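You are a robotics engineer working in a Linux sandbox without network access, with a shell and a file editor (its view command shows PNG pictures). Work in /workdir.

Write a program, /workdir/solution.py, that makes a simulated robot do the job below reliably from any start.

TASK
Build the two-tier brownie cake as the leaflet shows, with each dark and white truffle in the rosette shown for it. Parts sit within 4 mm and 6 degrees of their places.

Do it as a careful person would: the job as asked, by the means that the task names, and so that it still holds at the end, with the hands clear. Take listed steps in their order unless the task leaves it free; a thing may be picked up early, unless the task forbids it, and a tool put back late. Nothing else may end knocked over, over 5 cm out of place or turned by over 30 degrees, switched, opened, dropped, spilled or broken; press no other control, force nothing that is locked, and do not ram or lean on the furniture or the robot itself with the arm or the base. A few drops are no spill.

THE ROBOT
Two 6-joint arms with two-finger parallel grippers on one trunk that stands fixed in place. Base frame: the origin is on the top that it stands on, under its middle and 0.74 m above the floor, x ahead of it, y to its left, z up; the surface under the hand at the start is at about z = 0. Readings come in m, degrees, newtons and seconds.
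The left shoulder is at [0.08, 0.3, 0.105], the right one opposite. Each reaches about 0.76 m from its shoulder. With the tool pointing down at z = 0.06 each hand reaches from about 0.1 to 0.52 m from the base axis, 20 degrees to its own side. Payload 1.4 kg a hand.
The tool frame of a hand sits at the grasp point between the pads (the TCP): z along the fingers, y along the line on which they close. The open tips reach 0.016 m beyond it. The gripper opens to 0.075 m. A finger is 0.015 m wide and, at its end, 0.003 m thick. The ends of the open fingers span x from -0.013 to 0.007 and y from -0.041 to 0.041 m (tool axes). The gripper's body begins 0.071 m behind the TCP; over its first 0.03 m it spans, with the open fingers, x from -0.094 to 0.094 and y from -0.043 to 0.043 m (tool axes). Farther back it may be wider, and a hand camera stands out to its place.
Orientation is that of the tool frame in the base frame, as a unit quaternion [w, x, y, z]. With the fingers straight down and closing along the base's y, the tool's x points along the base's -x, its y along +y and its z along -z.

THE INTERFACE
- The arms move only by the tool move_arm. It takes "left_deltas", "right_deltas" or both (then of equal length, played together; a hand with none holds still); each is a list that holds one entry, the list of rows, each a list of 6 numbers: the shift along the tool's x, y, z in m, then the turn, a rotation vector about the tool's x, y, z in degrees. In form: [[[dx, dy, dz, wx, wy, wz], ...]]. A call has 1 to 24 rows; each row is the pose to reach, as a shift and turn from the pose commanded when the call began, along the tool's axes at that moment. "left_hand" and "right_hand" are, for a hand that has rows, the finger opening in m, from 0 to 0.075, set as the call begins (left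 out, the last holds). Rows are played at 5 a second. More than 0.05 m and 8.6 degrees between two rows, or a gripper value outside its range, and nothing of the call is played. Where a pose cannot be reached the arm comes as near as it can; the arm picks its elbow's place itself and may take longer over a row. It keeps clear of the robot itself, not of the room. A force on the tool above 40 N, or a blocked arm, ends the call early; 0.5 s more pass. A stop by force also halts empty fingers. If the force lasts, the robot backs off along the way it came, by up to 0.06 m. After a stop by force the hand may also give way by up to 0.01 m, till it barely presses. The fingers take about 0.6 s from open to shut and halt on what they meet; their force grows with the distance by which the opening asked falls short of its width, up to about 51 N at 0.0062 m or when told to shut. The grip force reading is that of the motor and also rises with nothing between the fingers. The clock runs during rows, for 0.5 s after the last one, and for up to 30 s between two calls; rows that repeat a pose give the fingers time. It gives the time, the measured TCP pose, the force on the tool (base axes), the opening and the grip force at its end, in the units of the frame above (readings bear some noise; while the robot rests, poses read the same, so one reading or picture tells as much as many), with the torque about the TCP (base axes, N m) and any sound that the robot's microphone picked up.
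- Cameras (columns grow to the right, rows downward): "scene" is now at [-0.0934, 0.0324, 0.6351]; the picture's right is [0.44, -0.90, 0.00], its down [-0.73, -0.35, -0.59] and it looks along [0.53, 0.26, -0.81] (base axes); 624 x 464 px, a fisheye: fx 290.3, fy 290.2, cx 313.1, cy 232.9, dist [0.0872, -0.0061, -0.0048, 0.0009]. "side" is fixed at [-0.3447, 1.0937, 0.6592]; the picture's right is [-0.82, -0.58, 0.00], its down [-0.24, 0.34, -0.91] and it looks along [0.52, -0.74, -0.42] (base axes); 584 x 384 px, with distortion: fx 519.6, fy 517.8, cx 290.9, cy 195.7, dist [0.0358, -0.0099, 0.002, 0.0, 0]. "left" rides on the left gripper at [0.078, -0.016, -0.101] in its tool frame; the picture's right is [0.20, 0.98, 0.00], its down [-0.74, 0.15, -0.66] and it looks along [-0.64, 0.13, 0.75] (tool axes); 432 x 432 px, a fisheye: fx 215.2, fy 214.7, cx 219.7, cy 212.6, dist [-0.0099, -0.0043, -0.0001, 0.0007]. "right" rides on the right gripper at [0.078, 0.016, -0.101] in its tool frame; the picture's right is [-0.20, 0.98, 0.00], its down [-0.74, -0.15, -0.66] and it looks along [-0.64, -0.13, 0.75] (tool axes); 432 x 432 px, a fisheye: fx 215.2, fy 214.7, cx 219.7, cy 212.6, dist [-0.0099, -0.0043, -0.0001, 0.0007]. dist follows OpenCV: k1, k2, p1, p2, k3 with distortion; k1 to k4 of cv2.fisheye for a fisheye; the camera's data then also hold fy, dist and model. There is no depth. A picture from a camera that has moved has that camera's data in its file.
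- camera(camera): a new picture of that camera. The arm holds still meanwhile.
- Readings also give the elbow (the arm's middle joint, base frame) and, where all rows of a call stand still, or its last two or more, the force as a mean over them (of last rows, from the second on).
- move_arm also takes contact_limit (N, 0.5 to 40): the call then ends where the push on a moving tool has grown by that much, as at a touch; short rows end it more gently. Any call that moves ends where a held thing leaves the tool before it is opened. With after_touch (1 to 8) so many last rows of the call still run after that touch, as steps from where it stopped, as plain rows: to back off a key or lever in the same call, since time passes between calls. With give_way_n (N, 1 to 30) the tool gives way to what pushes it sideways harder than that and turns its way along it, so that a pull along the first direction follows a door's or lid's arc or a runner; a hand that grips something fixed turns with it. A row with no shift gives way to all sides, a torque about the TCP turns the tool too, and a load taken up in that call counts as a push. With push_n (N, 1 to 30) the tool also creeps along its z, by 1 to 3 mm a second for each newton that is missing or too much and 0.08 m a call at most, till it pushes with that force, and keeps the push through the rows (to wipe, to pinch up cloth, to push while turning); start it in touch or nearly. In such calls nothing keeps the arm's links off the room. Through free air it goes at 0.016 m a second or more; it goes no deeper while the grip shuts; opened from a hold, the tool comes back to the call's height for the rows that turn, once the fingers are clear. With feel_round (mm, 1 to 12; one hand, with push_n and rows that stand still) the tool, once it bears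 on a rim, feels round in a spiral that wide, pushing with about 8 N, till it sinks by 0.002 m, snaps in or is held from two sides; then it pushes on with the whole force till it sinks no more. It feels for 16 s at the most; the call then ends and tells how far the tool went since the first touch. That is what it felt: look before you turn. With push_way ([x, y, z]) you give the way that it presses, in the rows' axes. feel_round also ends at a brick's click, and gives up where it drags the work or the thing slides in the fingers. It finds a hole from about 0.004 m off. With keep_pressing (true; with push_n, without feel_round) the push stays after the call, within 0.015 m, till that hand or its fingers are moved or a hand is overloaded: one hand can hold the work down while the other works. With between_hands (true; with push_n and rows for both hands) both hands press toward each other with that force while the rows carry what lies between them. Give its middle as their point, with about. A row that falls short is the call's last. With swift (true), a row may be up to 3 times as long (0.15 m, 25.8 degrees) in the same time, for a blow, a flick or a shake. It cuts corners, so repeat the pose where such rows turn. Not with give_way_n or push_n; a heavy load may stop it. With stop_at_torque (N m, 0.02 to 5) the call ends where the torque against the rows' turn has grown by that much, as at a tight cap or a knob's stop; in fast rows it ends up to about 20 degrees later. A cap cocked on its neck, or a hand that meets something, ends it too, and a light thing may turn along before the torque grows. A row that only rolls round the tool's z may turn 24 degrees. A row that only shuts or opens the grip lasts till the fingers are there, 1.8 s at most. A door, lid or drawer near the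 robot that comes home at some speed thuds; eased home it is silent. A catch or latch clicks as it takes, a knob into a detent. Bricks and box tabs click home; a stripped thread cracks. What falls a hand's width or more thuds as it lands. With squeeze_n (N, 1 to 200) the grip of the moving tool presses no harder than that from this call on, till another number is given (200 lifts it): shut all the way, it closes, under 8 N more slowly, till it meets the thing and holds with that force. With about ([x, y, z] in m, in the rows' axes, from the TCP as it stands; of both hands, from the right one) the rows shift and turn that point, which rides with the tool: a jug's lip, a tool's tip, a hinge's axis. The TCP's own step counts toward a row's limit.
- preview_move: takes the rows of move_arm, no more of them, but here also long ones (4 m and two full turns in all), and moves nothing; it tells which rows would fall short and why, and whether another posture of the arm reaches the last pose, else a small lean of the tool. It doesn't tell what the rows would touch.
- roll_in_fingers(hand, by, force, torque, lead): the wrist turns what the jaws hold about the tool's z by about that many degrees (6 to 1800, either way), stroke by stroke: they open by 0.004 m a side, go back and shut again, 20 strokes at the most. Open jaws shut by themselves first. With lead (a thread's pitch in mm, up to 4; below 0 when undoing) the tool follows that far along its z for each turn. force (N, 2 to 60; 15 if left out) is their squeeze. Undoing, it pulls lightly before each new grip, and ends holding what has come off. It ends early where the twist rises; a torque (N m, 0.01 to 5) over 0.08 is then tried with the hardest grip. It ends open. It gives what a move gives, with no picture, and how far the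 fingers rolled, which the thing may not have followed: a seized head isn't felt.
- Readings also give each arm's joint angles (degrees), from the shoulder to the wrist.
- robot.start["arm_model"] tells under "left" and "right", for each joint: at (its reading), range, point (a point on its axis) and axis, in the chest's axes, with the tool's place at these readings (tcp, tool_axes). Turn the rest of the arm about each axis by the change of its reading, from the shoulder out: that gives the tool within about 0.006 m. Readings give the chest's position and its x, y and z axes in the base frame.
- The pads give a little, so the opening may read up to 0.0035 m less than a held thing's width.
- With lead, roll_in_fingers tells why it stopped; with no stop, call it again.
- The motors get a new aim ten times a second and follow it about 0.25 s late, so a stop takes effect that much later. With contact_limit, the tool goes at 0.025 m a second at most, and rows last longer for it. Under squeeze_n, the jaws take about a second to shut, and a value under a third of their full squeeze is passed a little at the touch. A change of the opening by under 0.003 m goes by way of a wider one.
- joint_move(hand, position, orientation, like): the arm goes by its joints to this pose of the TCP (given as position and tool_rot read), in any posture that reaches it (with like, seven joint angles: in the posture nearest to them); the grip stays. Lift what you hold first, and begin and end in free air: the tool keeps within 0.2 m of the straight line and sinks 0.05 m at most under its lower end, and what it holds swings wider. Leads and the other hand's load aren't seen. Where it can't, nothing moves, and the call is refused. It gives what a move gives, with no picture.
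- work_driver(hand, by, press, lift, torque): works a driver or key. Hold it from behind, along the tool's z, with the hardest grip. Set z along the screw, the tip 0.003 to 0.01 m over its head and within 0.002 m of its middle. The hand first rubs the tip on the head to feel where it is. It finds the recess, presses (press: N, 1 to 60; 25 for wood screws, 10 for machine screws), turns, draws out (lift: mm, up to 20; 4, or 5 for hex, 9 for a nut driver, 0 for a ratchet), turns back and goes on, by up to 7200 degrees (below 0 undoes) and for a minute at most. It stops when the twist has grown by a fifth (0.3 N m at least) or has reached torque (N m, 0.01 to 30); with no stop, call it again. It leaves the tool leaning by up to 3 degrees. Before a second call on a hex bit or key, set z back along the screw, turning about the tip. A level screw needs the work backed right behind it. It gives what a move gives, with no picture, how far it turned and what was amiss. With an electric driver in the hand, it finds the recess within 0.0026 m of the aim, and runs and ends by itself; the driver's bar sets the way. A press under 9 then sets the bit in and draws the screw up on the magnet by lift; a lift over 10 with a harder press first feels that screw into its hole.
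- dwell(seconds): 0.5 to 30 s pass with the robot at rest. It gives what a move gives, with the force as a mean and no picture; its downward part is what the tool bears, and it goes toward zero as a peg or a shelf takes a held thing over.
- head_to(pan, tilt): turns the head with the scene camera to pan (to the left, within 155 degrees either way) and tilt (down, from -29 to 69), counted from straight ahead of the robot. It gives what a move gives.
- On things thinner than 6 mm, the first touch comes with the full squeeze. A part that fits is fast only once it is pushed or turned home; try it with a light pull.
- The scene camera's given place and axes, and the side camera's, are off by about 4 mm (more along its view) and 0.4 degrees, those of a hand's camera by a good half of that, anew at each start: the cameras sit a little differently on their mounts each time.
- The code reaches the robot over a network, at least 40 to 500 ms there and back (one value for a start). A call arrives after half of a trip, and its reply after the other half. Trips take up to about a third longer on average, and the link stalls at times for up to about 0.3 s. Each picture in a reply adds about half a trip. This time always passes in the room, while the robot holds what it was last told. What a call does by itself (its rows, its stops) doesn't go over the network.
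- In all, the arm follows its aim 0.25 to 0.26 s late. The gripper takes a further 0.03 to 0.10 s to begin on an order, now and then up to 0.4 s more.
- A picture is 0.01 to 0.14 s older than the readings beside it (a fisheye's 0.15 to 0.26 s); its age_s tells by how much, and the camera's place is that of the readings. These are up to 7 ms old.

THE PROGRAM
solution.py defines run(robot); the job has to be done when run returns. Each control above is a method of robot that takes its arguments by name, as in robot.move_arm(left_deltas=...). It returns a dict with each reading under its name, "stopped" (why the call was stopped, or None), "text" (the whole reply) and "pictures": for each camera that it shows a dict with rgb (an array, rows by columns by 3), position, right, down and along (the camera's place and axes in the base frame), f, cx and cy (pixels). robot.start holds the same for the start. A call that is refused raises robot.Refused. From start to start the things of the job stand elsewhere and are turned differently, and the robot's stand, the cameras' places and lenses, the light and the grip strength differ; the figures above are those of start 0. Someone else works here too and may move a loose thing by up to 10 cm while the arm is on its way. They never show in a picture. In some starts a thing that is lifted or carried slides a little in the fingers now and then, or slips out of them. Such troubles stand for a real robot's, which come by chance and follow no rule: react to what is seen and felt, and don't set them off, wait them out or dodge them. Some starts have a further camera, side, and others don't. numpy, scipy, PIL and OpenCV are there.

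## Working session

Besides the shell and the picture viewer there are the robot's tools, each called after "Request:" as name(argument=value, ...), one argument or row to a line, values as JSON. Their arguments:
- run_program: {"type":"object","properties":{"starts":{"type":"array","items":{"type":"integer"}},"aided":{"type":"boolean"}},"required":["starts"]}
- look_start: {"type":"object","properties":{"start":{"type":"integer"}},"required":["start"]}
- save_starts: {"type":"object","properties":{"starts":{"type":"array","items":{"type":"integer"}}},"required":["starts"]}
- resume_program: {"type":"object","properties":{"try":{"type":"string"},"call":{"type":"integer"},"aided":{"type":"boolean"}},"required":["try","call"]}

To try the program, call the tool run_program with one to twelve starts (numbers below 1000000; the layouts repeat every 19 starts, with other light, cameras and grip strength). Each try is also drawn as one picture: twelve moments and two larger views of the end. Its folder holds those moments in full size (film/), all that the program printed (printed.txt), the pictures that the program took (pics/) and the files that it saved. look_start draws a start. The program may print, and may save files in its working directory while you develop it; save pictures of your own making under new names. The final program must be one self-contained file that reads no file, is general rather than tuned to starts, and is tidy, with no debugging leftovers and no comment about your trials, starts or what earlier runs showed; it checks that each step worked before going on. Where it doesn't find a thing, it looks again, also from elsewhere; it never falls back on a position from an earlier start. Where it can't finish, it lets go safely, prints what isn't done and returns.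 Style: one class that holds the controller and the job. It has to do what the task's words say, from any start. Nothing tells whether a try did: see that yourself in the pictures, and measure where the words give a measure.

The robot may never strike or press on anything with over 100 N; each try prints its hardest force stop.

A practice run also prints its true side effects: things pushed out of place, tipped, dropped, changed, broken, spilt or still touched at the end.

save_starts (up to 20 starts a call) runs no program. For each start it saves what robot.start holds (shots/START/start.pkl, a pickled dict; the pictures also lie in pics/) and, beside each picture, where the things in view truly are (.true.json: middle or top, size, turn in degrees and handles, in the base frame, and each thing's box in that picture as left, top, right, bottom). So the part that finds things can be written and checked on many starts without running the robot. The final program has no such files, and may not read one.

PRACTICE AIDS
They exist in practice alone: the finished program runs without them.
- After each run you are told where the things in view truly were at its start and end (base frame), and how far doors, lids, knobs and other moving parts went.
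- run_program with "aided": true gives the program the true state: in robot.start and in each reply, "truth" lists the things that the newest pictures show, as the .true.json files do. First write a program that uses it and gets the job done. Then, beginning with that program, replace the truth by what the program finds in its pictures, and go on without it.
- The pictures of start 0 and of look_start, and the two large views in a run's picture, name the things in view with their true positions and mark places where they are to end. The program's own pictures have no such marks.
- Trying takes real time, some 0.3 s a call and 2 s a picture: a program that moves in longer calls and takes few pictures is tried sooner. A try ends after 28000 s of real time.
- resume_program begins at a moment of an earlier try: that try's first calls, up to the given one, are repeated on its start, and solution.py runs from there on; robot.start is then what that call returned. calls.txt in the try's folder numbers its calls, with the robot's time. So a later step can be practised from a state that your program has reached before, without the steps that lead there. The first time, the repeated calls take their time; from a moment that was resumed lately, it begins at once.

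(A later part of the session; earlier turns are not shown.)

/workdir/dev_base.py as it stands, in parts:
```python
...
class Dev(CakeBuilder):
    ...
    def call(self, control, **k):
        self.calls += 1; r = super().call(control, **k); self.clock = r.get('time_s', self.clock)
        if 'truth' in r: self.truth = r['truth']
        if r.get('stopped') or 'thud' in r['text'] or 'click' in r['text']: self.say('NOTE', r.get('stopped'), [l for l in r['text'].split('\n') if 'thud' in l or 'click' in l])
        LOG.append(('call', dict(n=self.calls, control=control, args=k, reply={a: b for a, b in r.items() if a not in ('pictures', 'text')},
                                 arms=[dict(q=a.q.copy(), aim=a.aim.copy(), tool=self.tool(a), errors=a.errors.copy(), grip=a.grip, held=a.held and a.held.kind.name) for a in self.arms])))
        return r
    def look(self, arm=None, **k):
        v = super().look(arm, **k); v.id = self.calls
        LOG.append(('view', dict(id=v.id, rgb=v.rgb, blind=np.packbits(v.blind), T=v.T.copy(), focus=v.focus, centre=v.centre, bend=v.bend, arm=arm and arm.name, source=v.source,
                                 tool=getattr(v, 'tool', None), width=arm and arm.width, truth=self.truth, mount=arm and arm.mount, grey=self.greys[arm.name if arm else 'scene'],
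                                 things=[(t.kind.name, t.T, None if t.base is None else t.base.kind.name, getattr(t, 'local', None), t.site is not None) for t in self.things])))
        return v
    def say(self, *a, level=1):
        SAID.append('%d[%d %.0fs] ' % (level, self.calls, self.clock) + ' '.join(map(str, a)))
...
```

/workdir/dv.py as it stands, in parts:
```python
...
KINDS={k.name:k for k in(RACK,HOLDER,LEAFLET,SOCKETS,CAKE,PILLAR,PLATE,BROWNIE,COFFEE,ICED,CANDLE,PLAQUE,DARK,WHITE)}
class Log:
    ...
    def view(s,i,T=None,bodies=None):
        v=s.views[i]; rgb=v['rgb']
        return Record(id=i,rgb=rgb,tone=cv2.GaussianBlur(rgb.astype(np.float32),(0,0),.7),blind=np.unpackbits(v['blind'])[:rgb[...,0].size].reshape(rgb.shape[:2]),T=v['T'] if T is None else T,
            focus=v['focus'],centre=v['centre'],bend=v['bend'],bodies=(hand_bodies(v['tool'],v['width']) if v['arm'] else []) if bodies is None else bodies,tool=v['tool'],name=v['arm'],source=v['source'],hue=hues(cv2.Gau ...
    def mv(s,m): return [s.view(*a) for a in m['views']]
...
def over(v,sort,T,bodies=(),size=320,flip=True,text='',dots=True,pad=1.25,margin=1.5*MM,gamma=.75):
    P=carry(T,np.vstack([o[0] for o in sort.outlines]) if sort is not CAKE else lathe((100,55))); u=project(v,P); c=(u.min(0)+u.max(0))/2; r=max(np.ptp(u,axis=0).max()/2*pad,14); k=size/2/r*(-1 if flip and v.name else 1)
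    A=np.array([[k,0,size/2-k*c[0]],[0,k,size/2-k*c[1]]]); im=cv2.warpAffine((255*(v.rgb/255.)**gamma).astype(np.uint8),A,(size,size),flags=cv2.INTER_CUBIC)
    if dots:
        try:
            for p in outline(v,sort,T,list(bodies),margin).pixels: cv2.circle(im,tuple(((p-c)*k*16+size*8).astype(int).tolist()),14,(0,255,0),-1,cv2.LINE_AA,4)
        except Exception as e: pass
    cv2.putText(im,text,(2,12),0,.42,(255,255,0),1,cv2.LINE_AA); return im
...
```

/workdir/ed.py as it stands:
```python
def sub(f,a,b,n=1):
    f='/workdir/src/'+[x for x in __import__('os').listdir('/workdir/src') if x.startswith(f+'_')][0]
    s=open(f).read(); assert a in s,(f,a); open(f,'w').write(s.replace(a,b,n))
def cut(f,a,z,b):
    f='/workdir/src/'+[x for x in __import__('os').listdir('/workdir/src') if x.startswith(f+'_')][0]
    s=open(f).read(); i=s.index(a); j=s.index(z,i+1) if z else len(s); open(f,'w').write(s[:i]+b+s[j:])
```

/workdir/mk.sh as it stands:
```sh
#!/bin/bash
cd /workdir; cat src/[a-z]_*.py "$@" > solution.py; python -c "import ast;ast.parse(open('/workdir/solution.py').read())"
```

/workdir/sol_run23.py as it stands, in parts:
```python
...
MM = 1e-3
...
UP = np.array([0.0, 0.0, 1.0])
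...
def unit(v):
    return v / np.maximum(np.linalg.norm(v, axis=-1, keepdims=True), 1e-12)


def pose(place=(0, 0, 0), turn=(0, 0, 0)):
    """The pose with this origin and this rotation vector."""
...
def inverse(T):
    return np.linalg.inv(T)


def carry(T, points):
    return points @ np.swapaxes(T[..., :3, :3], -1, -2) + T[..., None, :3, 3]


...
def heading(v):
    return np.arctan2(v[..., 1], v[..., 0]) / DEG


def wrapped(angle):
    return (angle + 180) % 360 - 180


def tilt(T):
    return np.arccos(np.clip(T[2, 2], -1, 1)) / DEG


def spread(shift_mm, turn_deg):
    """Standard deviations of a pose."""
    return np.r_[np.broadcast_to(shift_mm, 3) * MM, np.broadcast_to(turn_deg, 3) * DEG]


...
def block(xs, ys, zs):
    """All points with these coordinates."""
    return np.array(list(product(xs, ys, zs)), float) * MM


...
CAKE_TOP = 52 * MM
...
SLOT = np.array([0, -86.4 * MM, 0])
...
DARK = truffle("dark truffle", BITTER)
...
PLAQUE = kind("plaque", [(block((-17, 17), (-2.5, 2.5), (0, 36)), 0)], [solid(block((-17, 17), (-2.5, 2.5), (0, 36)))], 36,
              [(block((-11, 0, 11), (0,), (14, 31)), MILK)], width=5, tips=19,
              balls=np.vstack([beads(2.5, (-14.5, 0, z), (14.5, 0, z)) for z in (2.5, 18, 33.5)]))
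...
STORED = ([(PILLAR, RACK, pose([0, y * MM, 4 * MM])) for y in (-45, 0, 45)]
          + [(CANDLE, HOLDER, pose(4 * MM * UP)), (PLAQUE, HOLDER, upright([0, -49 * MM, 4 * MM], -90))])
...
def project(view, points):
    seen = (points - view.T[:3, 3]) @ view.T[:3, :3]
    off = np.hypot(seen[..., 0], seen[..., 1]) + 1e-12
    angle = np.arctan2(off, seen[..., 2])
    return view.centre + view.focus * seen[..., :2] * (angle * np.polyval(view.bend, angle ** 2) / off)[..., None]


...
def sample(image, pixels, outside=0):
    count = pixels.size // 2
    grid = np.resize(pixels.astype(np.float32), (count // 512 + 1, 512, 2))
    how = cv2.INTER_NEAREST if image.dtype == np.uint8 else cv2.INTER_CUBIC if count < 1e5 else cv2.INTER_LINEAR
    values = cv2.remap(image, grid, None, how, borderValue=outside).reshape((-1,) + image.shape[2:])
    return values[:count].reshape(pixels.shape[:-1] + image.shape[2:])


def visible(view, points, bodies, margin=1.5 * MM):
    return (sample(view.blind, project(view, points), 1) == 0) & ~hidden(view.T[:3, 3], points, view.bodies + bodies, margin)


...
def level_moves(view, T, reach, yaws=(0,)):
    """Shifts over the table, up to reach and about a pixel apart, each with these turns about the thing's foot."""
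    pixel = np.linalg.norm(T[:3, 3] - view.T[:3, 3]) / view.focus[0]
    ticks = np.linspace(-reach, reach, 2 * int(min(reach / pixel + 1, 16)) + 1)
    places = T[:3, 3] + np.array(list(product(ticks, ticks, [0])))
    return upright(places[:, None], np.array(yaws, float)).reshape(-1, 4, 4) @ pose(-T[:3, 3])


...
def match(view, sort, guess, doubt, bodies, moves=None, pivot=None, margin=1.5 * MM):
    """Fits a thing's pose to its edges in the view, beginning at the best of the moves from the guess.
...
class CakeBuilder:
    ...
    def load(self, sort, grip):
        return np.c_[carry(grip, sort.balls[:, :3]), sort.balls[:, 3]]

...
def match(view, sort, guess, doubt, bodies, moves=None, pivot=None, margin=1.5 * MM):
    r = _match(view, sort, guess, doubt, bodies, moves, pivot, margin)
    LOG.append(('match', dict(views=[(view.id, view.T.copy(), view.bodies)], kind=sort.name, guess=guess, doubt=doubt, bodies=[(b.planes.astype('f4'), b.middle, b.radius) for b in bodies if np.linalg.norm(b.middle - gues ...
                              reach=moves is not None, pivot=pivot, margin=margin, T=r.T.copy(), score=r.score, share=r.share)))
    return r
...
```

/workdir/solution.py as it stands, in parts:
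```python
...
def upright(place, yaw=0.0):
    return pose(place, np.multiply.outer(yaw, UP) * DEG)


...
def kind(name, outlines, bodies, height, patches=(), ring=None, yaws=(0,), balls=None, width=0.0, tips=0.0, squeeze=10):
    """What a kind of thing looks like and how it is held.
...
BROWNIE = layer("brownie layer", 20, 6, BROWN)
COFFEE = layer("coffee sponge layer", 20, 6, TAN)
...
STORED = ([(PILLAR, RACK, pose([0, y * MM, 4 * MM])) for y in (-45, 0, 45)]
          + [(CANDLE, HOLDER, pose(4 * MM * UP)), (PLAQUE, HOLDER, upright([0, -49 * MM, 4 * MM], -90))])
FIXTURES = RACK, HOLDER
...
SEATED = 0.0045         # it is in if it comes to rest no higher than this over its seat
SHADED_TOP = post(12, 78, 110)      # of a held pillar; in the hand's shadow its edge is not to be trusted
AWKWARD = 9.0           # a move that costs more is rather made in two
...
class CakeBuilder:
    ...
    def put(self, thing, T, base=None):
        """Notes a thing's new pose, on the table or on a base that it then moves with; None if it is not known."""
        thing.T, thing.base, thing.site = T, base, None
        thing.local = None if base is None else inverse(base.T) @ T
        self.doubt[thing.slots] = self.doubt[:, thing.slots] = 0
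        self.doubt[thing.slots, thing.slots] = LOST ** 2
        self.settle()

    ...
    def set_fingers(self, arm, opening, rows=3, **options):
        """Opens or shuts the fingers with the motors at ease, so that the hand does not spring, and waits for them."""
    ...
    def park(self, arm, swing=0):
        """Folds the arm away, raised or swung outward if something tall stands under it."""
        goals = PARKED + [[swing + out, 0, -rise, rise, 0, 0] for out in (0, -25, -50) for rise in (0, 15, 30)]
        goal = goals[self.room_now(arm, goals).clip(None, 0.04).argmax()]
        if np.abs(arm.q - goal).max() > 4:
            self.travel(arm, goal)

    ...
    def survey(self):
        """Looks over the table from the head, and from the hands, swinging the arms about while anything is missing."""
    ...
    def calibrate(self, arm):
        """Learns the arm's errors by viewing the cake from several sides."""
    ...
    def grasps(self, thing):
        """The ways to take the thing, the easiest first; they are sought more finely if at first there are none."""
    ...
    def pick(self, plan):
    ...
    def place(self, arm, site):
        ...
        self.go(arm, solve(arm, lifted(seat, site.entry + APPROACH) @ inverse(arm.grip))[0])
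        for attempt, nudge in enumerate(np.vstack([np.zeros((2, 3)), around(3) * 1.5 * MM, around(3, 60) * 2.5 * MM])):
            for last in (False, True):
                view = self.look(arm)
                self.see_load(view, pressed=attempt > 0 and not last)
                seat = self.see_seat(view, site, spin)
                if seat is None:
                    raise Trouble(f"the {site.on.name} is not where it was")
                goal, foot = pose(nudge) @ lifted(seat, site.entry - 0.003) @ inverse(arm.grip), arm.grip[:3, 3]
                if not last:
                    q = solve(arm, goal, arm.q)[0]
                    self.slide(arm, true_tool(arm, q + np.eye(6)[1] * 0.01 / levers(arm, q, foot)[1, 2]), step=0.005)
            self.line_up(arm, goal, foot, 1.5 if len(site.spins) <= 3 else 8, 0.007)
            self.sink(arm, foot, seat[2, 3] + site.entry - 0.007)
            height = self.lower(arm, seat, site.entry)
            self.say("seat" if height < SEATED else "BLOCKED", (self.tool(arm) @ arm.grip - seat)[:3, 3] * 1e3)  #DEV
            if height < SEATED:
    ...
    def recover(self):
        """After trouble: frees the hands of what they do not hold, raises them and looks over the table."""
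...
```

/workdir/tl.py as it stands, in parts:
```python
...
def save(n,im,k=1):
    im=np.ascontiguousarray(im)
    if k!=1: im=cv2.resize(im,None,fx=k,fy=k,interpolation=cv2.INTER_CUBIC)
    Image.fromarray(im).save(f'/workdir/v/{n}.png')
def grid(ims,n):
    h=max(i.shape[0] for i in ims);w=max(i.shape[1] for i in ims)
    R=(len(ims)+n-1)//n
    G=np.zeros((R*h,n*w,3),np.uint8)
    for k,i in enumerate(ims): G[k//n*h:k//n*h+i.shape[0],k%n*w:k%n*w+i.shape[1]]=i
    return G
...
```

```bash
cd /workdir && cat > t56.py <<'E'
from dv2 import *
np.set_printoptions(linewidth=220,suppress=True,precision=1)
ims=[]
for st in range(112,124):
    L=Log(23,st); m=[m for m in L.matches if m['kind']=='plaque'][-1]; v=L.mv(m)[0]
    print(st,v.name,'cam in plaque frame',carry(inverse(m['T']),v.T[None,:3,3])[0]*1e3)
    if st in (112,113,118,121): ims.append(over(v,PLAQUE,m['T'],m['bodies'],400,text=str(st),pad=1.9,gamma=.7))
# top views of the empty slot, rectified
for st in (112,113,118,121):
    L=Log(23,st); best=None
    for m in L.matches:
        if m['kind']=='cake' and m['views'][0][0]<100 and L.views[m['views'][0][0]]['arm'] and m['score']>.7:
            v=L.mv(m)[0]; c=carry(inverse(m['T']),v.T[None,:3,3])[0]-SLOT-CAKE_TOP*UP; k=np.linalg.norm(c)/unit(c)[2]**2
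            if visible(v,carry(m['T'],SLOT+block((-30,30),(-15,15),(58,))),[]).all() and (best is None or k<best[0]): best=k,v,m,c
    _,v,m,c=best; g=np.stack(np.meshgrid(np.linspace(-30,30,400),np.linspace(30,-30,400),[60]),-1)[:,:,0]*MM+SLOT
    im=(255*(sample(v.rgb.astype('f4'),project(v,carry(m['T'],g.reshape(-1,3)))).clip(0,255)/255)**.7).astype('u1').reshape(400,400,3).copy()
    for x in (-17,0,17): cv2.line(im,(int(200+x*400/60),0),(int(200+x*400/60),400),(0,255,0),1)
    cv2.line(im,(0,200),(400,200),(0,255,0),1); cv2.putText(im,str((c*1e3).round()),(2,12),0,.45,(255,255,0),1); ims.append(im)
save('m',grid(ims,4))
E
python t56.py
```

```text
112 left cam in plaque frame [107.4  17.  140.9]
113 right cam in plaque frame [116.8 -16.8 128.5]
114 right cam in plaque frame [113.8 -15.3 131.9]
115 right cam in plaque frame [118.9 -16.9 128. ]
116 left cam in plaque frame [ 92.3  13.5 157.6]
117 right cam in plaque frame [115.2 -12.6 126.1]
118 right cam in plaque frame [118.1 -16.6 135.6]
119 left cam in plaque frame [ 87.6  12.4 153.9]
120 right cam in plaque frame [112.9 -16.8 127.8]
121 right cam in plaque frame [134.4 -17.5  98.2]
122 right cam in plaque frame [118.4 -11.5 131.1]
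123 right cam in plaque frame [ 85.4  -7.2 166.9]
```

View /workdir/v/m.png

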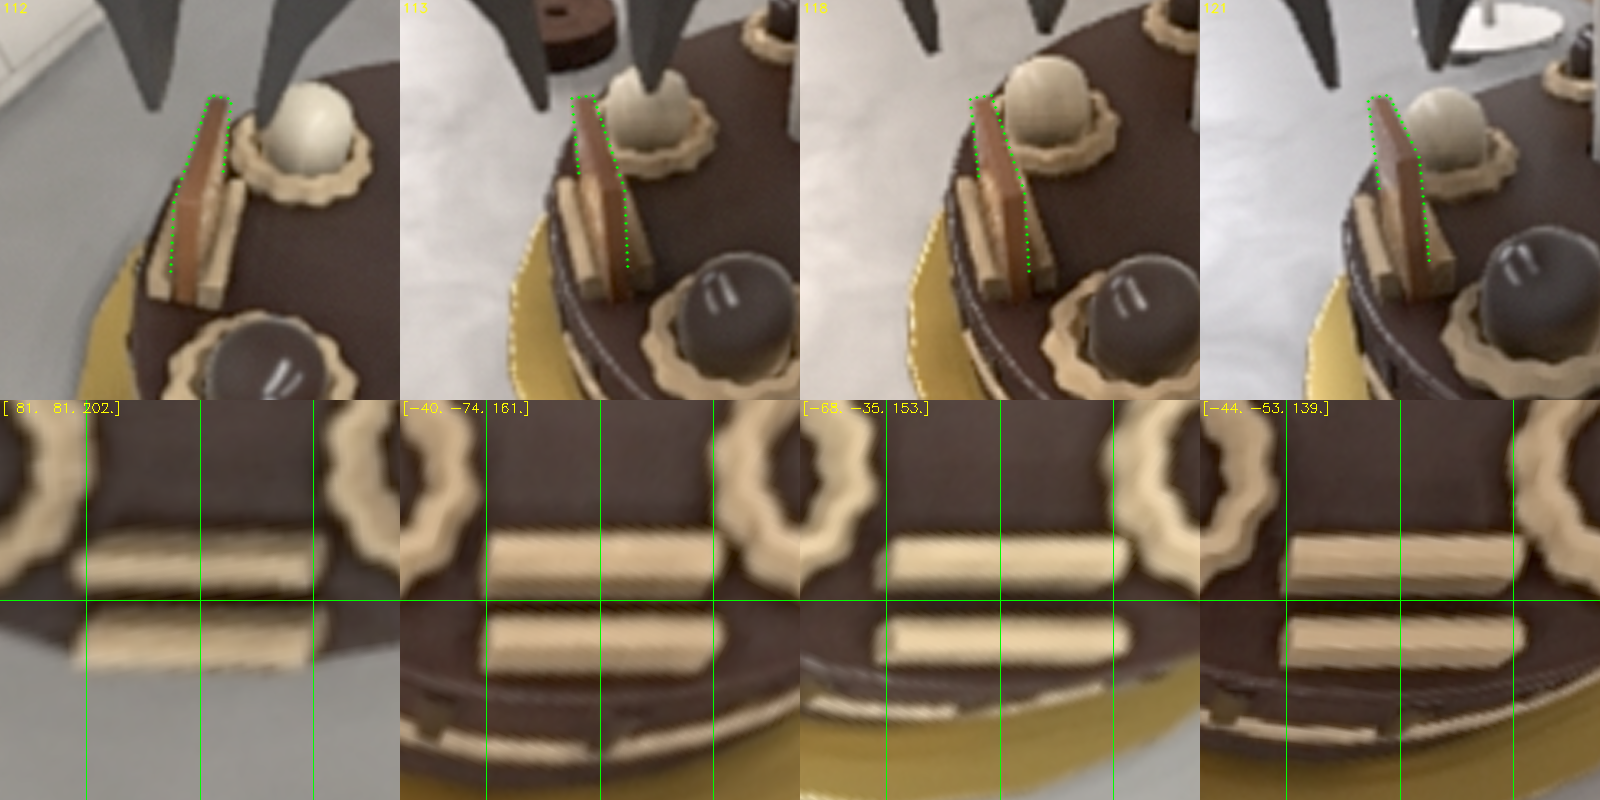

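```bash
cd /workdir && grep -h -A12 '"chocolate plaque"' shots/0/pics/*scene.true.json | tr -d ' \n' | cut -c1-400; echo; cat > t57.py <<'E'
from dv2 import *
np.set_printoptions(linewidth=220,suppress=True,precision=1)
ims=[]
for st in (112,113,118,121):
    L=Log(23,st); M=[m for m in L.matches if m['kind']=='plaque' and m['pivot'] is not None]; m=M[-2]; v=L.mv(m)[0]
    ims.append(over(v,PLAQUE,m['T'],m['bodies'],400,text=str(st),pad=1.3,gamma=.7))
for st in (112,113,118,121):
    L=Log(23,st); M=[m for m in L.matches if m['kind']=='plaque' and m['pivot'] is not None]; i=M[0]['views'][0][0]
    m=[m for m in L.matches if m['kind']=='candle holder' and m['views'][0][0]<i and m['score']>.7][-1]; v=L.mv(m)[0]
    ims.append(over(v,PLAQUE,m['T']@STORED[-1][2],[],400,text=str(st),pad=1.3,gamma=.7))
save('m',grid(ims,4))
E
python t57.py
```

```text
{"time_s":0.0,"things":[{"name":"glazedbrowniecake","centre":[0.278,0.141,0.031],"size":[0.236,0.236,0.061],"yaw":-98.0,"tilt":0,"foot_top_z":[0.0,0.061],"box":[291,216,382,302]},{"name":"cakepillar","centre":[0.46,0.46,0.052],"size":[0.015,0.015,0.095],"yaw":-90.0,"tilt":0,"foot_top_z":[0.004,0.099]},{"name":"cakepillar","centre":[0.46,0.415,0.052],"size":[0.015,0.015,0.095],"yaw":-90.0,"tilt":0,
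```

View /workdir/v/m.png

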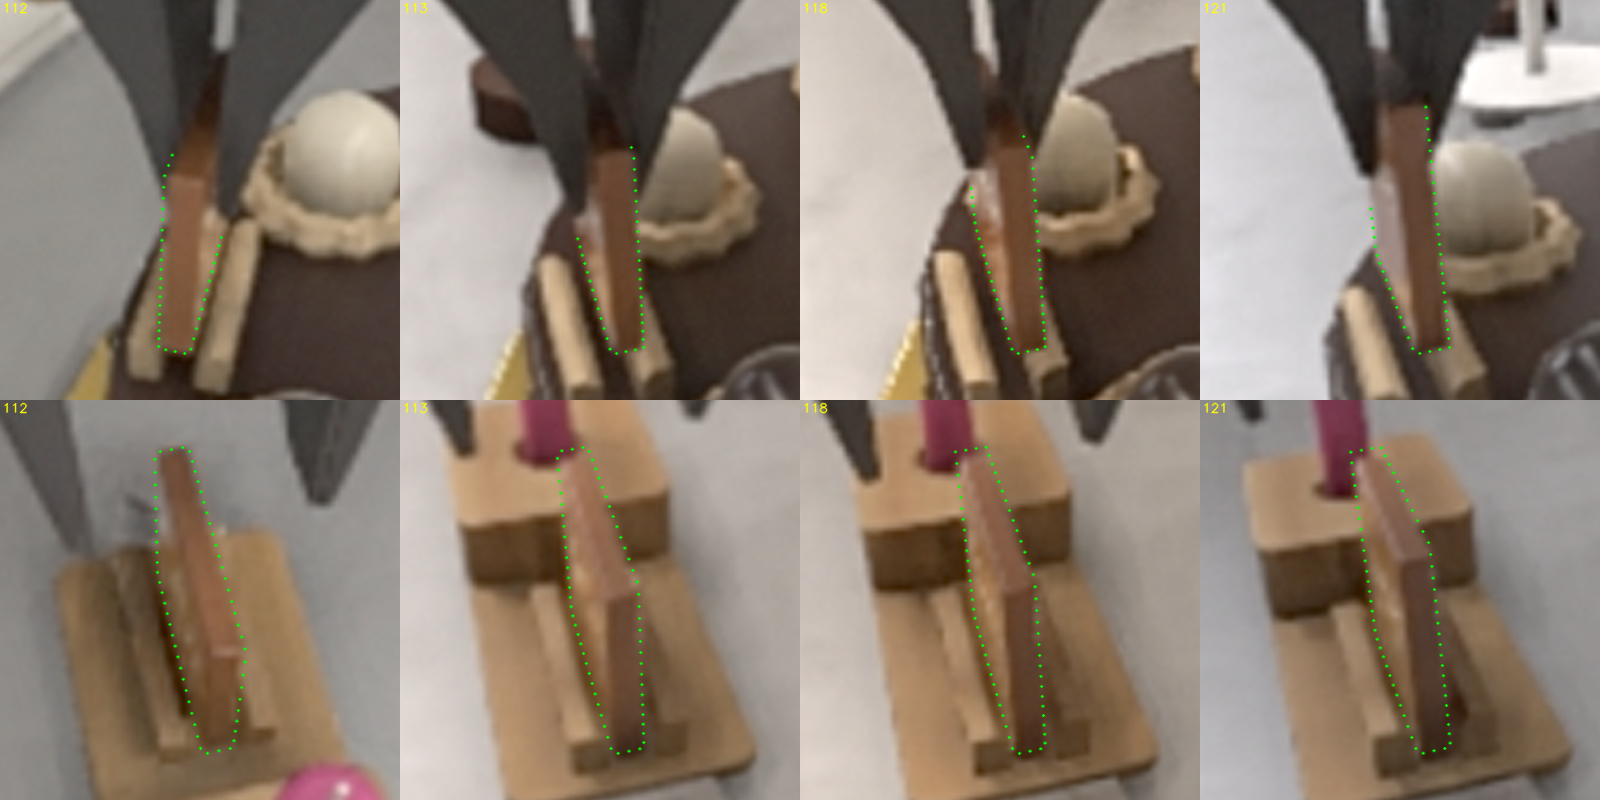

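```bash
cd /workdir && python - <<'E'
import json,glob
for t in json.load(open(glob.glob('/workdir/shots/0/pics/*scene.true.json')[0]))['things']:
    if 'plaque' in t['name'] or 'candle' in t['name'] or 'iced' in t['name']: print(t)
E
cat > t58.py <<'E'
from dv2 import *
np.set_printoptions(linewidth=220,suppress=True,precision=1)
TX=dict(zip(range(112,124),(1.1,2.5,1.9,1.4,1.7,1,3.6,.9,1.6,3,1.7,2)))
for st in range(112,124):
    L=Log(23,st); m=[m for m in L.matches if m['kind']=='plaque'][-1]; v=L.mv(m)[0]; T=m['guess']; T=T@pose([0,(inverse(T)@m['T'])[1,3],0]); o=[]
    cm=[c for c in L.matches if c['kind']=='cake' and c['views'][0][0]==v.id][-1]
    for x0,z,ys in ((-17,36,(-1,0,1)),(17,36,(-1,0,1)),(17,0,(-1,0,1)),(17.5,0,(-6.5,-5.5,5.5,6.5))):
        xs=np.arange(-4,4.01,.1); P=np.array([[[x0+x,y,z] for y in ys] for x in xs])*MM
        pr=np.sqrt(sample(v.tone,project(v,carry(T,P.reshape(-1,3)))).clip(1)).reshape(len(xs),len(ys),3).mean(1)
        g=np.linalg.norm(pr[4:]-pr[:-4],axis=1); o.append(xs[2:-2][g.argmax()])
    print(st,'true',TX[st],'far top, near top, near foot, rail foot',np.array(o),'cake tilt %.2f z %.1f'%(tilt(cm['T']),cm['T'][2,3]*1e3))
E
python t58.py
```

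```text
{'name': 'iced top layer', 'centre': [0.316, -0.224, 0.013], 'size': [0.059, 0.059, 0.026], 'yaw': -119.0, 'tilt': 0, 'foot_top_z': [0.0, 0.026], 'box': [462, 283, 488, 310]}
{'name': 'pink candle', 'centre': [0.385, -0.195, 0.039], 'size': [0.01, 0.01, 0.07], 'yaw': -90.0, 'tilt': 0, 'foot_top_z': [0.004, 0.074], 'box': [468, 258, 480, 271]}
{'name': 'chocolate plaque', 'centre': [0.385, -0.244, 0.022], 'size': [0.034, 0.005, 0.036], 'yaw': -90.0, 'tilt': 0, 'foot_top_z': [0.004, 0.04], 'box': [478, 269, 496, 281]}
112 true 1.1 far top, near top, near foot, rail foot [-0.4 -0.1 -0.7 -1.3] cake tilt 0.12 z 0.3
113 true 2.5 far top, near top, near foot, rail foot [1.7 0.8 1.1 3.5] cake tilt 0.02 z 0.2
114 true 1.9 far top, near top, near foot, rail foot [ 1.   0.1 -1.5  1.4] cake tilt 0.05 z -0.2
115 true 1.4 far top, near top, near foot, rail foot [ 1.5  0.  -1.9 -1.6] cake tilt 0.04 z 0.1
116 true 1.7 far top, near top, near foot, rail foot [ 0.4  0.5 -0.2 -1.1] cake tilt 0.03 z 0.2
117 true 1 far top, near top, near foot, rail foot [ 0.5 -0.9  0.9  3. ] cake tilt 0.07 z 0.7
118 true 3.6 far top, near top, near foot, rail foot [2.2 1.2 1.3 3.5] cake tilt 0.03 z -0.0
119 true 0.9 far top, near top, near foot, rail foot [-0.1 -0.4 -0.9 -1. ] cake tilt 0.08 z 0.2
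120 true 1.6 far top, near top, near foot, rail foot [ 0.3  0.1 -1.4  3.2] cake tilt 0.03 z 0.3
121 true 3 far top, near top, near foot, rail foot [-0.4 -0.8 -2.5  1.4] cake tilt 0.10 z 0.7
122 true 1.7 far top, near top, near foot, rail foot [ 1.2 -0.7  3.   3. ] cake tilt 0.08 z -0.3
123 true 2 far top, near top, near foot, rail foot [-0.8  2.3 -3.6 -0.7] cake tilt 0.08 z 0.2
```

```bash
cd /workdir && cat > t59.py <<'E'
from dv2 import *
np.set_printoptions(linewidth=220,suppress=True,precision=1)
Y=dict(zip(range(112,124),(102,-89,-98,-87,-115,-90,-93,-176,-95,-88,-75,-90))); o=[]
for st in Y:
    L=Log(23,st); m=[m for m in L.matches if m['kind']=='plaque'][-1]; i=m['views'][0][0]
    cm=[c for c in L.matches if c['kind']=='cake' and c['views'][0][0]==i][-1]
    k=[t for t in L.views[max(j for j in L.views if j<i-40)]['things'] if t[0]=='cake'][0][1]
    o.append([wrapped(heading(k[:3,0])-Y[st]),wrapped(heading(cm['T'][:3,0])-Y[st]),*((inverse(k)@cm['T']@pose(SLOT+CAKE_TOP*UP))[:3,3]-SLOT-CAKE_TOP*UP)*1e3])
print(np.array(o),np.mean(o,0))
E
python t59.py
```

```text
[[-0.1 -0.3 -0.7 -0.4  0.2]
 [-0.3 -0.3 -0.9 -0.4  0.2]
 [-0.1 -0.2 -0.5 -0.4 -0.2]
 [-0.5 -0.5 -0.1 -0.2  0.1]
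 [-0.2 -0.1 -0.2  0.2  0.2]
 [ 0.3  0.2 -0.4 -0.1  0.6]
 [ 0.6  0.6 -0.2 -0.2 -0. ]
 [-0.  -0.2 -0.4  0.2  0.1]
 [-0.1 -0.4 -0.5 -0.2  0.3]
 [-0.  -0.1 -0.2  0.2  0.7]
 [ 0.4  0.4 -0.2 -0.2 -0.3]
 [-0.  -0.1 -0.2 -0.1  0. ]] [-0.  -0.1 -0.4 -0.1  0.2]
```

```bash
cd /workdir && cat > p1.py <<'E'
from ed import *
sub('b','upright([0, -49 * MM, 4 * MM], -90)','upright([0, -49.5 * MM, 4 * MM], -90)')
sub('d','''SHADED_TOP =''','''END_ON = 0.0013         # seen from its end, the plaque seems this much farther off than it is
SHADED_TOP =''')
sub('h','''                goal, foot = pose(nudge) @ lifted''','''                if thing.kind is PLAQUE:
                    seat = seat @ pose([-END_ON * np.sign((inverse(seat) @ view.T)[0, 3]), 0, 0])
                goal, foot = pose(nudge) @ lifted''')
E
python p1.py && cat > x7.py <<'E'
class Drop(Dev):
    def rise(self, arm, height):
        if arm.held and self.dropping:
            super().rise(arm, 0.012); w = arm.width; arm.held = None
            self.set_fingers(arm, w + 0.005); super().rise(arm, 0.05); self.look(arm)
        else: super().rise(arm, height)
    def build(self):
        self.dropping = True
        self.call("head_to", pan=0, tilt=54); self.recover()
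        for arm in self.arms: self.calibrate(arm)
        self.survey()
        for t in [t for t in self.things if t.kind.width and t.kind not in (COFFEE, BROWNIE)]:
            try:
                if t.T is None: continue
                w = self.grasps(t); T, base = t.T, t.base
                self.say('===', t.kind.name)
                if w: self.pick(w[0]); self.put(t, T, base)
            except Trouble as e: self.say('TROUBLE', e); self.recover()
        for arm in self.arms: self.park(arm)
        self.look()
_Dev = Dev; Dev = Drop
E
./mk.sh dev_base.py x7.py && python -c "exec(open('solution.py').read())"
```

```text
(no output)
```

Request:
run_program(
  starts=[112,117,122],
  aided=true,
)

```text
start 112: the program ran to its end; ended at 512 s after 233 calls; force stops 0; side effects: none; picture: runs/024_start112/film.png
truly, at the start (base frame, m): glazed brownie cake middle [0.354, 0.107, 0.031], turned 102.0 degrees; cake pillar middle [0.46, 0.46, 0.052], turned -90.0 degrees; cake pillar middle [0.46, 0.415, 0.052], turned -90.0 degrees; cake pillar middle [0.46, 0.37, 0.052], turned -90.0 degrees; tier plate middle [0.233, 0.344, 0.031], turned 35.0 degrees; brownie layer middle [0.351, 0.519, 0.01], turned 72.0 degrees; coffee sponge layer middle [0.169, -0.135, 0.01], turned 141.0 degrees; iced top layer middle [0.295, -0.115, 0.013], turned -26.0 degrees; pink candle middle [0.385, -0.195, 0.039], turned -90.0 degrees; chocolate plaque middle [0.385, -0.244, 0.022], turned -90.0 degrees; dark truffle middle [0.42, -0.088, 0.011], turned -15.0 degrees; white truffle middle [0.304, -0.282, 0.011], turned 153.0 degrees; dark truffle middle [0.46, -0.152, 0.011], turned -128.0 degrees; white truffle middle [0.501, -0.087, 0.011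], turned -73.0 degrees; dark truffle middle [0.175, 0.021, 0.011], turned 152.0 degrees; white truffle middle [0.49, -0.275, 0.011], turned -129.0 degrees
truly, at the end (base frame, m): glazed brownie cake middle [0.354, 0.107, 0.031], turned 102.0 degrees; cake pillar middle [0.46, 0.46, 0.052], turned -108.0 degrees; cake pillar middle [0.46, 0.415, 0.052], turned -89.0 degrees; cake pillar middle [0.46, 0.37, 0.052], turned -81.0 degrees; tier plate middle [0.235, 0.344, 0.031], turned 35.0 degrees; brownie layer middle [0.351, 0.519, 0.01], turned 72.0 degrees; coffee sponge layer middle [0.169, -0.135, 0.01], turned 141.0 degrees; iced top layer middle [0.297, -0.115, 0.013], turned -25.0 degrees; pink candle middle [0.385, -0.195, 0.039], turned -85.0 degrees; chocolate plaque middle [0.385, -0.243, 0.022], turned -89.0 degrees; dark truffle middle [0.417, -0.089, 0.011], turned -15.0 degrees; white truffle middle [0.297, -0.278, 0.011], turned 152.0 degrees; dark truffle middle [0.415, -0.167, 0.011], turned -13.0 degrees; white truffle middle [0.508, -0.036, 0.011], turned -72.0 degrees; dark truffle middle [0.172, 0.038, 0.011], turned 150.0 degrees; white truffle middle [0.441, -0.278, 0.011], turned -45.0 degrees
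1[233 511s] cpu 29 troubles 1

start 117: the program ran to its end; ended at 491 s after 248 calls; force stops 0; side effects: none; picture: runs/024_start117/film.png
truly, at the start (base frame, m): glazed brownie cake middle [0.343, 0.054, 0.031], turned -90.0 degrees; cake pillar middle [0.46, 0.36, 0.052], turned -90.0 degrees; cake pillar middle [0.46, 0.315, 0.052], turned -90.0 degrees; cake pillar middle [0.46, 0.27, 0.052], turned -90.0 degrees; tier plate middle [0.243, 0.294, 0.031], turned -145.0 degrees; brownie layer middle [0.627, 0.328, 0.01], turned 7.0 degrees; coffee sponge layer middle [0.553, -0.314, 0.01], turned -5.0 degrees; iced top layer middle [0.443, -0.149, 0.013], turned 117.0 degrees; pink candle middle [0.385, -0.295, 0.039], turned -90.0 degrees; chocolate plaque middle [0.385, -0.344, 0.022], turned -90.0 degrees; dark truffle middle [0.507, 0.066, 0.011], turned -177.0 degrees; white truffle middle [0.176, -0.249, 0.011], turned 91.0 degrees; dark truffle middle [0.298, -0.341, 0.011], turned -20.0 degrees; white truffle middle [0.432, -0.247, 0.011], turned 96.0 degrees; dark truffle middle [0.255, -0.38, 0.011], turned 0.0 degrees; white truffle middle [0.189, -0.127, 0.011], turned -83.0 degrees
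truly, at the end (base frame, m): glazed brownie cake middle [0.343, 0.054, 0.031], turned -90.0 degrees; cake pillar middle [0.46, 0.36, 0.052], turned -91.0 degrees; cake pillar middle [0.46, 0.315, 0.052], turned -77.0 degrees; cake pillar middle [0.46, 0.27, 0.052], turned -84.0 degrees; tier plate middle [0.243, 0.294, 0.031], turned -145.0 degrees; brownie layer middle [0.627, 0.328, 0.01], turned 7.0 degrees; coffee sponge layer middle [0.553, -0.314, 0.01], turned -5.0 degrees; iced top layer middle [0.44, -0.149, 0.013], turned 119.0 degrees; pink candle middle [0.385, -0.295, 0.039], turned -90.0 degrees; chocolate plaque middle [0.385, -0.344, 0.022], turned -91.0 degrees; dark truffle middle [0.522, 0.056, 0.012], turned -119.0 degrees; white truffle middle [0.174, -0.25, 0.011], turned 91.0 degrees; dark truffle middle [0.297, -0.343, 0.011], turned -20.0 degrees; white truffle middle [0.406, -0.25, 0.013], turned 98.0 degrees; dark truffle middle [0.238, -0.372, 0.012], turned 65.0 degrees; white truffle middle [0.188, -0.129, 0.011], turned -83.0 degrees
1[248 491s] cpu 29 troubles 0

start 122: the program ran to its end; ended at 605 s after 299 calls; force stops 0; side effects: none; picture: runs/024_start122/film.png
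truly, at the start (base frame, m): glazed brownie cake middle [0.298, 0.171, 0.031], turned -75.0 degrees; cake pillar middle [0.46, 0.46, 0.052], turned -90.0 degrees; cake pillar middle [0.46, 0.415, 0.052], turned -90.0 degrees; cake pillar middle [0.46, 0.37, 0.052], turned -90.0 degrees; tier plate middle [0.281, 0.478, 0.031], turned -96.0 degrees; brownie layer middle [0.54, 0.423, 0.01], turned 22.0 degrees; coffee sponge layer middle [0.557, -0.12, 0.01], turned 24.0 degrees; iced top layer middle [0.344, -0.099, 0.013], turned -110.0 degrees; pink candle middle [0.385, -0.195, 0.039], turned -90.0 degrees; chocolate plaque middle [0.385, -0.244, 0.022], turned -90.0 degrees; dark truffle middle [0.52, 0.062, 0.011], turned -139.0 degrees; white truffle middle [0.099, -0.174, 0.011], turned 29.0 degrees; dark truffle middle [0.48, -0.174, 0.011], turned -144.0 degrees; white truffle middle [0.438, -0.013, 0.011], turned 98.0 degrees; dark truffle middle [0.252, -0.015, 0.011], turned 85.0 degrees; white truffle middle [0.22, -0.097, 0.011], turned 84.0 degrees
truly, at the end (base frame, m): glazed brownie cake middle [0.298, 0.171, 0.031], turned -75.0 degrees; cake pillar middle [0.46, 0.46, 0.052], turned -91.0 degrees; cake pillar middle [0.46, 0.415, 0.052], turned -91.0 degrees; cake pillar middle [0.46, 0.37, 0.052], turned -93.0 degrees; tier plate middle [0.282, 0.481, 0.031], turned -96.0 degrees; brownie layer middle [0.54, 0.423, 0.01], turned 22.0 degrees; coffee sponge layer middle [0.557, -0.12, 0.01], turned 24.0 degrees; iced top layer middle [0.344, -0.097, 0.013], turned -110.0 degrees; pink candle middle [0.385, -0.195, 0.039], turned -92.0 degrees; chocolate plaque middle [0.385, -0.244, 0.022], turned -90.0 degrees; dark truffle middle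 [0.522, 0.061, 0.011], turned -139.0 degrees; white truffle middle [0.099, -0.174, 0.011], turned 29.0 degrees; dark truffle middle [0.472, -0.174, 0.011], turned -145.0 degrees; white truffle middle [0.438, -0.013, 0.011], turned 97.0 degrees; dark truffle middle [0.315, -0.026, 0.011], turned 81.0 degrees; white truffle middle [0.2, -0.12, 0.011], turned 85.0 degrees
1[299 605s] cpu 35 troubles 1
```

```bash
cd /workdir && cat > t60.py <<'E'
from dv2 import *
np.set_printoptions(linewidth=220,suppress=True,precision=1)
ims=[]
for st in (112,117,122):
    L=Log(24,st); tr=L.views[max(L.views)]['truth']; T=[t for t in tr if 'truffle' in t['name']]
    print(st,[(t['name'][0],t['tilt'],t['foot_top_z']) for t in T])
    for t in T:
        if t['tilt']>3:
            best=None
            for i,d in L.views.items():
                if d['arm'] and any(x['name']==t['name'] and np.linalg.norm(np.subtract(x['centre'],t['centre']))<.002 and x['tilt']>3 for x in d['truth']):
                    k=np.linalg.norm(d['T'][:3,3]-t['centre'])
                    if best is None or k<best[0]: best=k,i
            if best: ims.append(over(L.view(best[1]),DARK,pose(np.array(t['centre'])*[1,1,0]),size=250,dots=False,pad=2.2,text='%d %d tilt %d d%.2f'%(st,best[1],t['tilt'],best[0])))
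save('m',grid(ims,min(6,len(ims))))
E
python t60.py; for s in 112 122; do ./sd 24 $s 1 | grep -E "TROUBLE|GONE"; done
```

```text
112 [('d', 0, [0.0, 0.023]), ('w', 0, [0.0, 0.023]), ('d', 180, [0.0, 0.023]), ('w', 0, [0.0, 0.023]), ('d', 0, [0.0, 0.023]), ('w', 180, [0.0, 0.023])]
117 [('d', 90, [-0.004, 0.028]), ('w', 0, [0.0, 0.023]), ('d', 0, [0.0, 0.023]), ('w', 10, [-0.001, 0.026]), ('d', 90, [-0.004, 0.028]), ('w', 0, [0.0, 0.023])]
122 [('d', 0, [0.0, 0.023]), ('w', 0, [0.0, 0.023]), ('d', 0, [0.0, 0.023]), ('w', 0, [0.0, 0.023]), ('d', 0, [0.0, 0.023]), ('w', 0, [0.0, 0.023])]
[80] GONE white truffle [497.5 -90.5 0]
[80] TROUBLE the white truffle is not where it was
[115] GONE white truffle [488.4 -278.5 0]
[204] GONE dark truffle [457 -153.8 0]
[160] GONE dark truffle [258.2 -16 0]
[160] TROUBLE the dark truffle is not where it was
```

View /workdir/v/m.png

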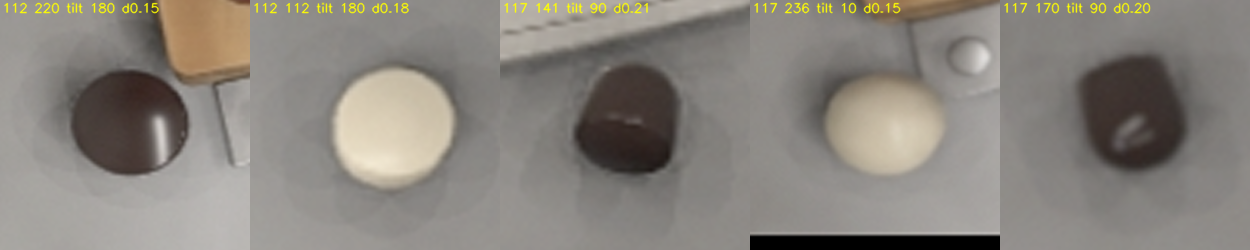

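```bash
cd /workdir && cat > t61.py <<'E'
from dv2 import *
import time
np.set_printoptions(linewidth=220,suppress=True,precision=2)
RESTS=np.concatenate([pose(turn=[[0,0,0],[0,np.pi,0]]),upright([0,0,.7*MM],np.arange(0.,360,30))@pose(turn=[0,np.pi/2,0])])@pose(-11.2*MM*UP)
def rests(v,sort,T,bodies):
    c=carry(T,11.2*MM*UP[None])[0]*[1,1,0]+11.2*MM*UP; out=[]
    for R in RESTS:
        G=pose(c)@R; f=match(v,sort,G,spread([4,4,1],[.6,.6,12]),bodies,level_moves(v,G,.006),pose(c)); out.append(f)
    s=np.array([f.score for f in out]); k=2+s[2:].argmax(); return np.array([s[0],s[1],s[k]]),heading(out[k].T[:3,2]),out[0].share
if __name__=='__main__':
  for st,i in((112,220),(112,112),(117,141),(117,236),(117,170)):
    L=Log(24,st); 
    for j,d in L.views.items():
      for t in d['truth'] if d['arm'] else []:
        if 'truffle' in t['name'] and t['tilt']>3 and np.linalg.norm(d['T'][:3,3]-t['centre'])<.26 and i in(220,141):
            v=L.view(j); k=KINDS[t['name']]; T=pose(np.array(t['centre'])*[1,1,0]); T=match(v,k,T,spread([8,8,1],.3),[],level_moves(v,T,.014)).T
            print(st,j,t['name'],t['tilt'],t['yaw'],'d%.2f'%np.linalg.norm(d['T'][:3,3]-t['centre']),*rests(v,k,T,[]))
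  R=[]; t0=time.time()
  for run,st in [(23,s) for s in range(112,124)]+[(21,s) for s in range(101,110)]:
    L=Log(run,st); seen=set()
    for m in L.matches:
        i=m['views'][0][0]
        if 'truffle' in m['kind'] and m['pivot'] is None and L.views[i]['arm'] and abs(m['T'][2,3])<.01 and m['score']>.5 and np.linalg.norm(L.views[i]['tool'][:2,3]-m['T'][:2,3])<.015 and (i,m['kind']) not in seen and not L.calls[i-1]['arms'][L.views[i]['arm']=='right']['held']:
            seen.add((i,m['kind'])); s,_,h=rests(L.mv(m)[0],KINDS[m['kind']],m['T'],m['bodies']); R.append(np.r_[st,i,m['kind'][0]=='w',s,h])
  R=np.array(R); print(len(R),time.time()-t0); d=R[:,4:6].max(1)-R[:,3]; print(R[np.argsort(-d)[:14]]); print(np.percentile(R[:,3],[0,5,50]),np.percentile(d,[50,90]))
E
python t61.py
```

```text
112 112 white truffle 180 -45.0 d0.18 [1.   0.98 0.81] -6.322877285441407 1.0
112 115 white truffle 180 -45.0 d0.20 [0.84 0.94 0.86] 131.33850882210368 1.0
112 117 white truffle 180 -45.0 d0.19 [0.9  0.95 0.88] -63.08569975240097 1.0
112 125 dark truffle 180 -13.0 d0.19 [1.   1.   0.85] 90.24045530320102 1.0
112 125 white truffle 180 -45.0 d0.23 [1.   1.   0.95] 120.84580496954506 1.0
112 204 dark truffle 180 -13.0 d0.23 [1.   0.97 0.91] 173.04427794479838 1.0
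112 206 dark truffle 180 -13.0 d0.22 [0.95 0.9  0.84] -171.01660795465548 1.0
112 206 white truffle 180 -45.0 d0.25 [0.84 0.81 0.83] -34.36442600429714 1.0
112 214 dark truffle 180 -13.0 d0.24 [1.   1.   0.88] -179.27690694589216 1.0
112 218 dark truffle 180 -13.0 d0.16 [0.98 1.   0.78] -179.52558955992427 1.0
112 218 white truffle 180 -45.0 d0.20 [0.97 1.   0.91] 114.73314743823279 1.0
112 220 dark truffle 180 -13.0 d0.15 [0.98 1.   0.88] 91.35069954467278 1.0
112 220 white truffle 180 -45.0 d0.20 [0.98 0.97 0.89] 115.53560583430456 1.0
112 230 dark truffle 180 -13.0 d0.20 [0.91 0.97 0.88] 89.75421049797104 1.0
112 230 white truffle 180 -45.0 d0.23 [0.97 0.97 0.95] 114.86513047531207 1.0
117 94 white truffle 10 98.0 d0.19 [0.87 0.9  0.85] -172.77283210222046 1.0
117 98 white truffle 10 98.0 d0.25 [0.81 0.87 0.97] -159.22942642766097 1.0
117 100 white truffle 10 98.0 d0.24 [0.78 0.69 0.87] -161.05575342123495 1.0
117 141 dark truffle 90 -119.0 d0.21 [0.9  0.76 1.  ] -29.86149430649549 1.0
117 170 dark truffle 90 65.0 d0.20 [0.77 0.74 0.89] 153.0375748142827 1.0
117 220 white truffle 10 98.0 d0.23 [0.77 0.75 0.89] 17.865944155584035 1.0
117 220 dark truffle 90 65.0 d0.22 [0.77 0.71 1.  ] 153.7349942197185 0.45714285714285713
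117 222 white truffle 10 98.0 d0.22 [0.84 0.89 0.89] -158.64220904810284 1.0
117 222 dark truffle 90 65.0 d0.21 [0.65 0.61 1.  ] 152.7810262774353 0.34210526315789475
117 230 white truffle 10 98.0 d0.24 [0.78 0.81 0.94] 17.31229275059708 1.0
117 230 dark truffle 90 65.0 d0.24 [0.69 0.73 0.96] 156.10094886141175 0.6060606060606061
117 234 white truffle 10 98.0 d0.16 [0.85 0.79 0.78] 61.445259068993415 1.0
117 234 dark truffle 90 65.0 d0.25 [0.68 0.45 1.  ] 152.62411343740285 1.0
117 236 white truffle 10 98.0 d0.15 [0.86 0.77 0.74] 96.51242491670465 1.0
117 236 dark truffle 90 65.0 d0.25 [0.63 0.7  1.  ] 154.5965592454041 1.0
117 245 white truffle 10 98.0 d0.20 [0.87 0.82 0.82] 96.32661067936402 1.0
263 60.80905103683472
[[103.   150.     1.     0.69   0.68   0.88   1.  ]
 [118.   212.     1.     0.65   0.67   0.8    1.  ]
 [114.   142.     1.     0.67   0.72   0.8    1.  ]
 [104.   143.     1.     0.76   0.89   0.76   1.  ]
 [105.   254.     1.     0.67   0.59   0.8    1.  ]
 [105.   147.     1.     0.74   0.76   0.86   1.  ]
 [101.   279.     0.     0.75   0.77   0.86   1.  ]
 [108.   254.     1.     0.71   0.66   0.81   1.  ]
 [122.   143.     1.     0.72   0.78   0.81   1.  ]
 [101.   281.     0.     0.73   0.7    0.81   1.  ]
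 [122.   187.     1.     0.83   0.76   0.92   1.  ]
 [115.   187.     1.     0.75   0.65   0.83   1.  ]
 [116.   146.     1.     0.69   0.73   0.78   1.  ]
 [104.   244.     1.     0.78   0.72   0.86   1.  ]]
[0.65 0.75 0.98] [-0.02  0.05]
```

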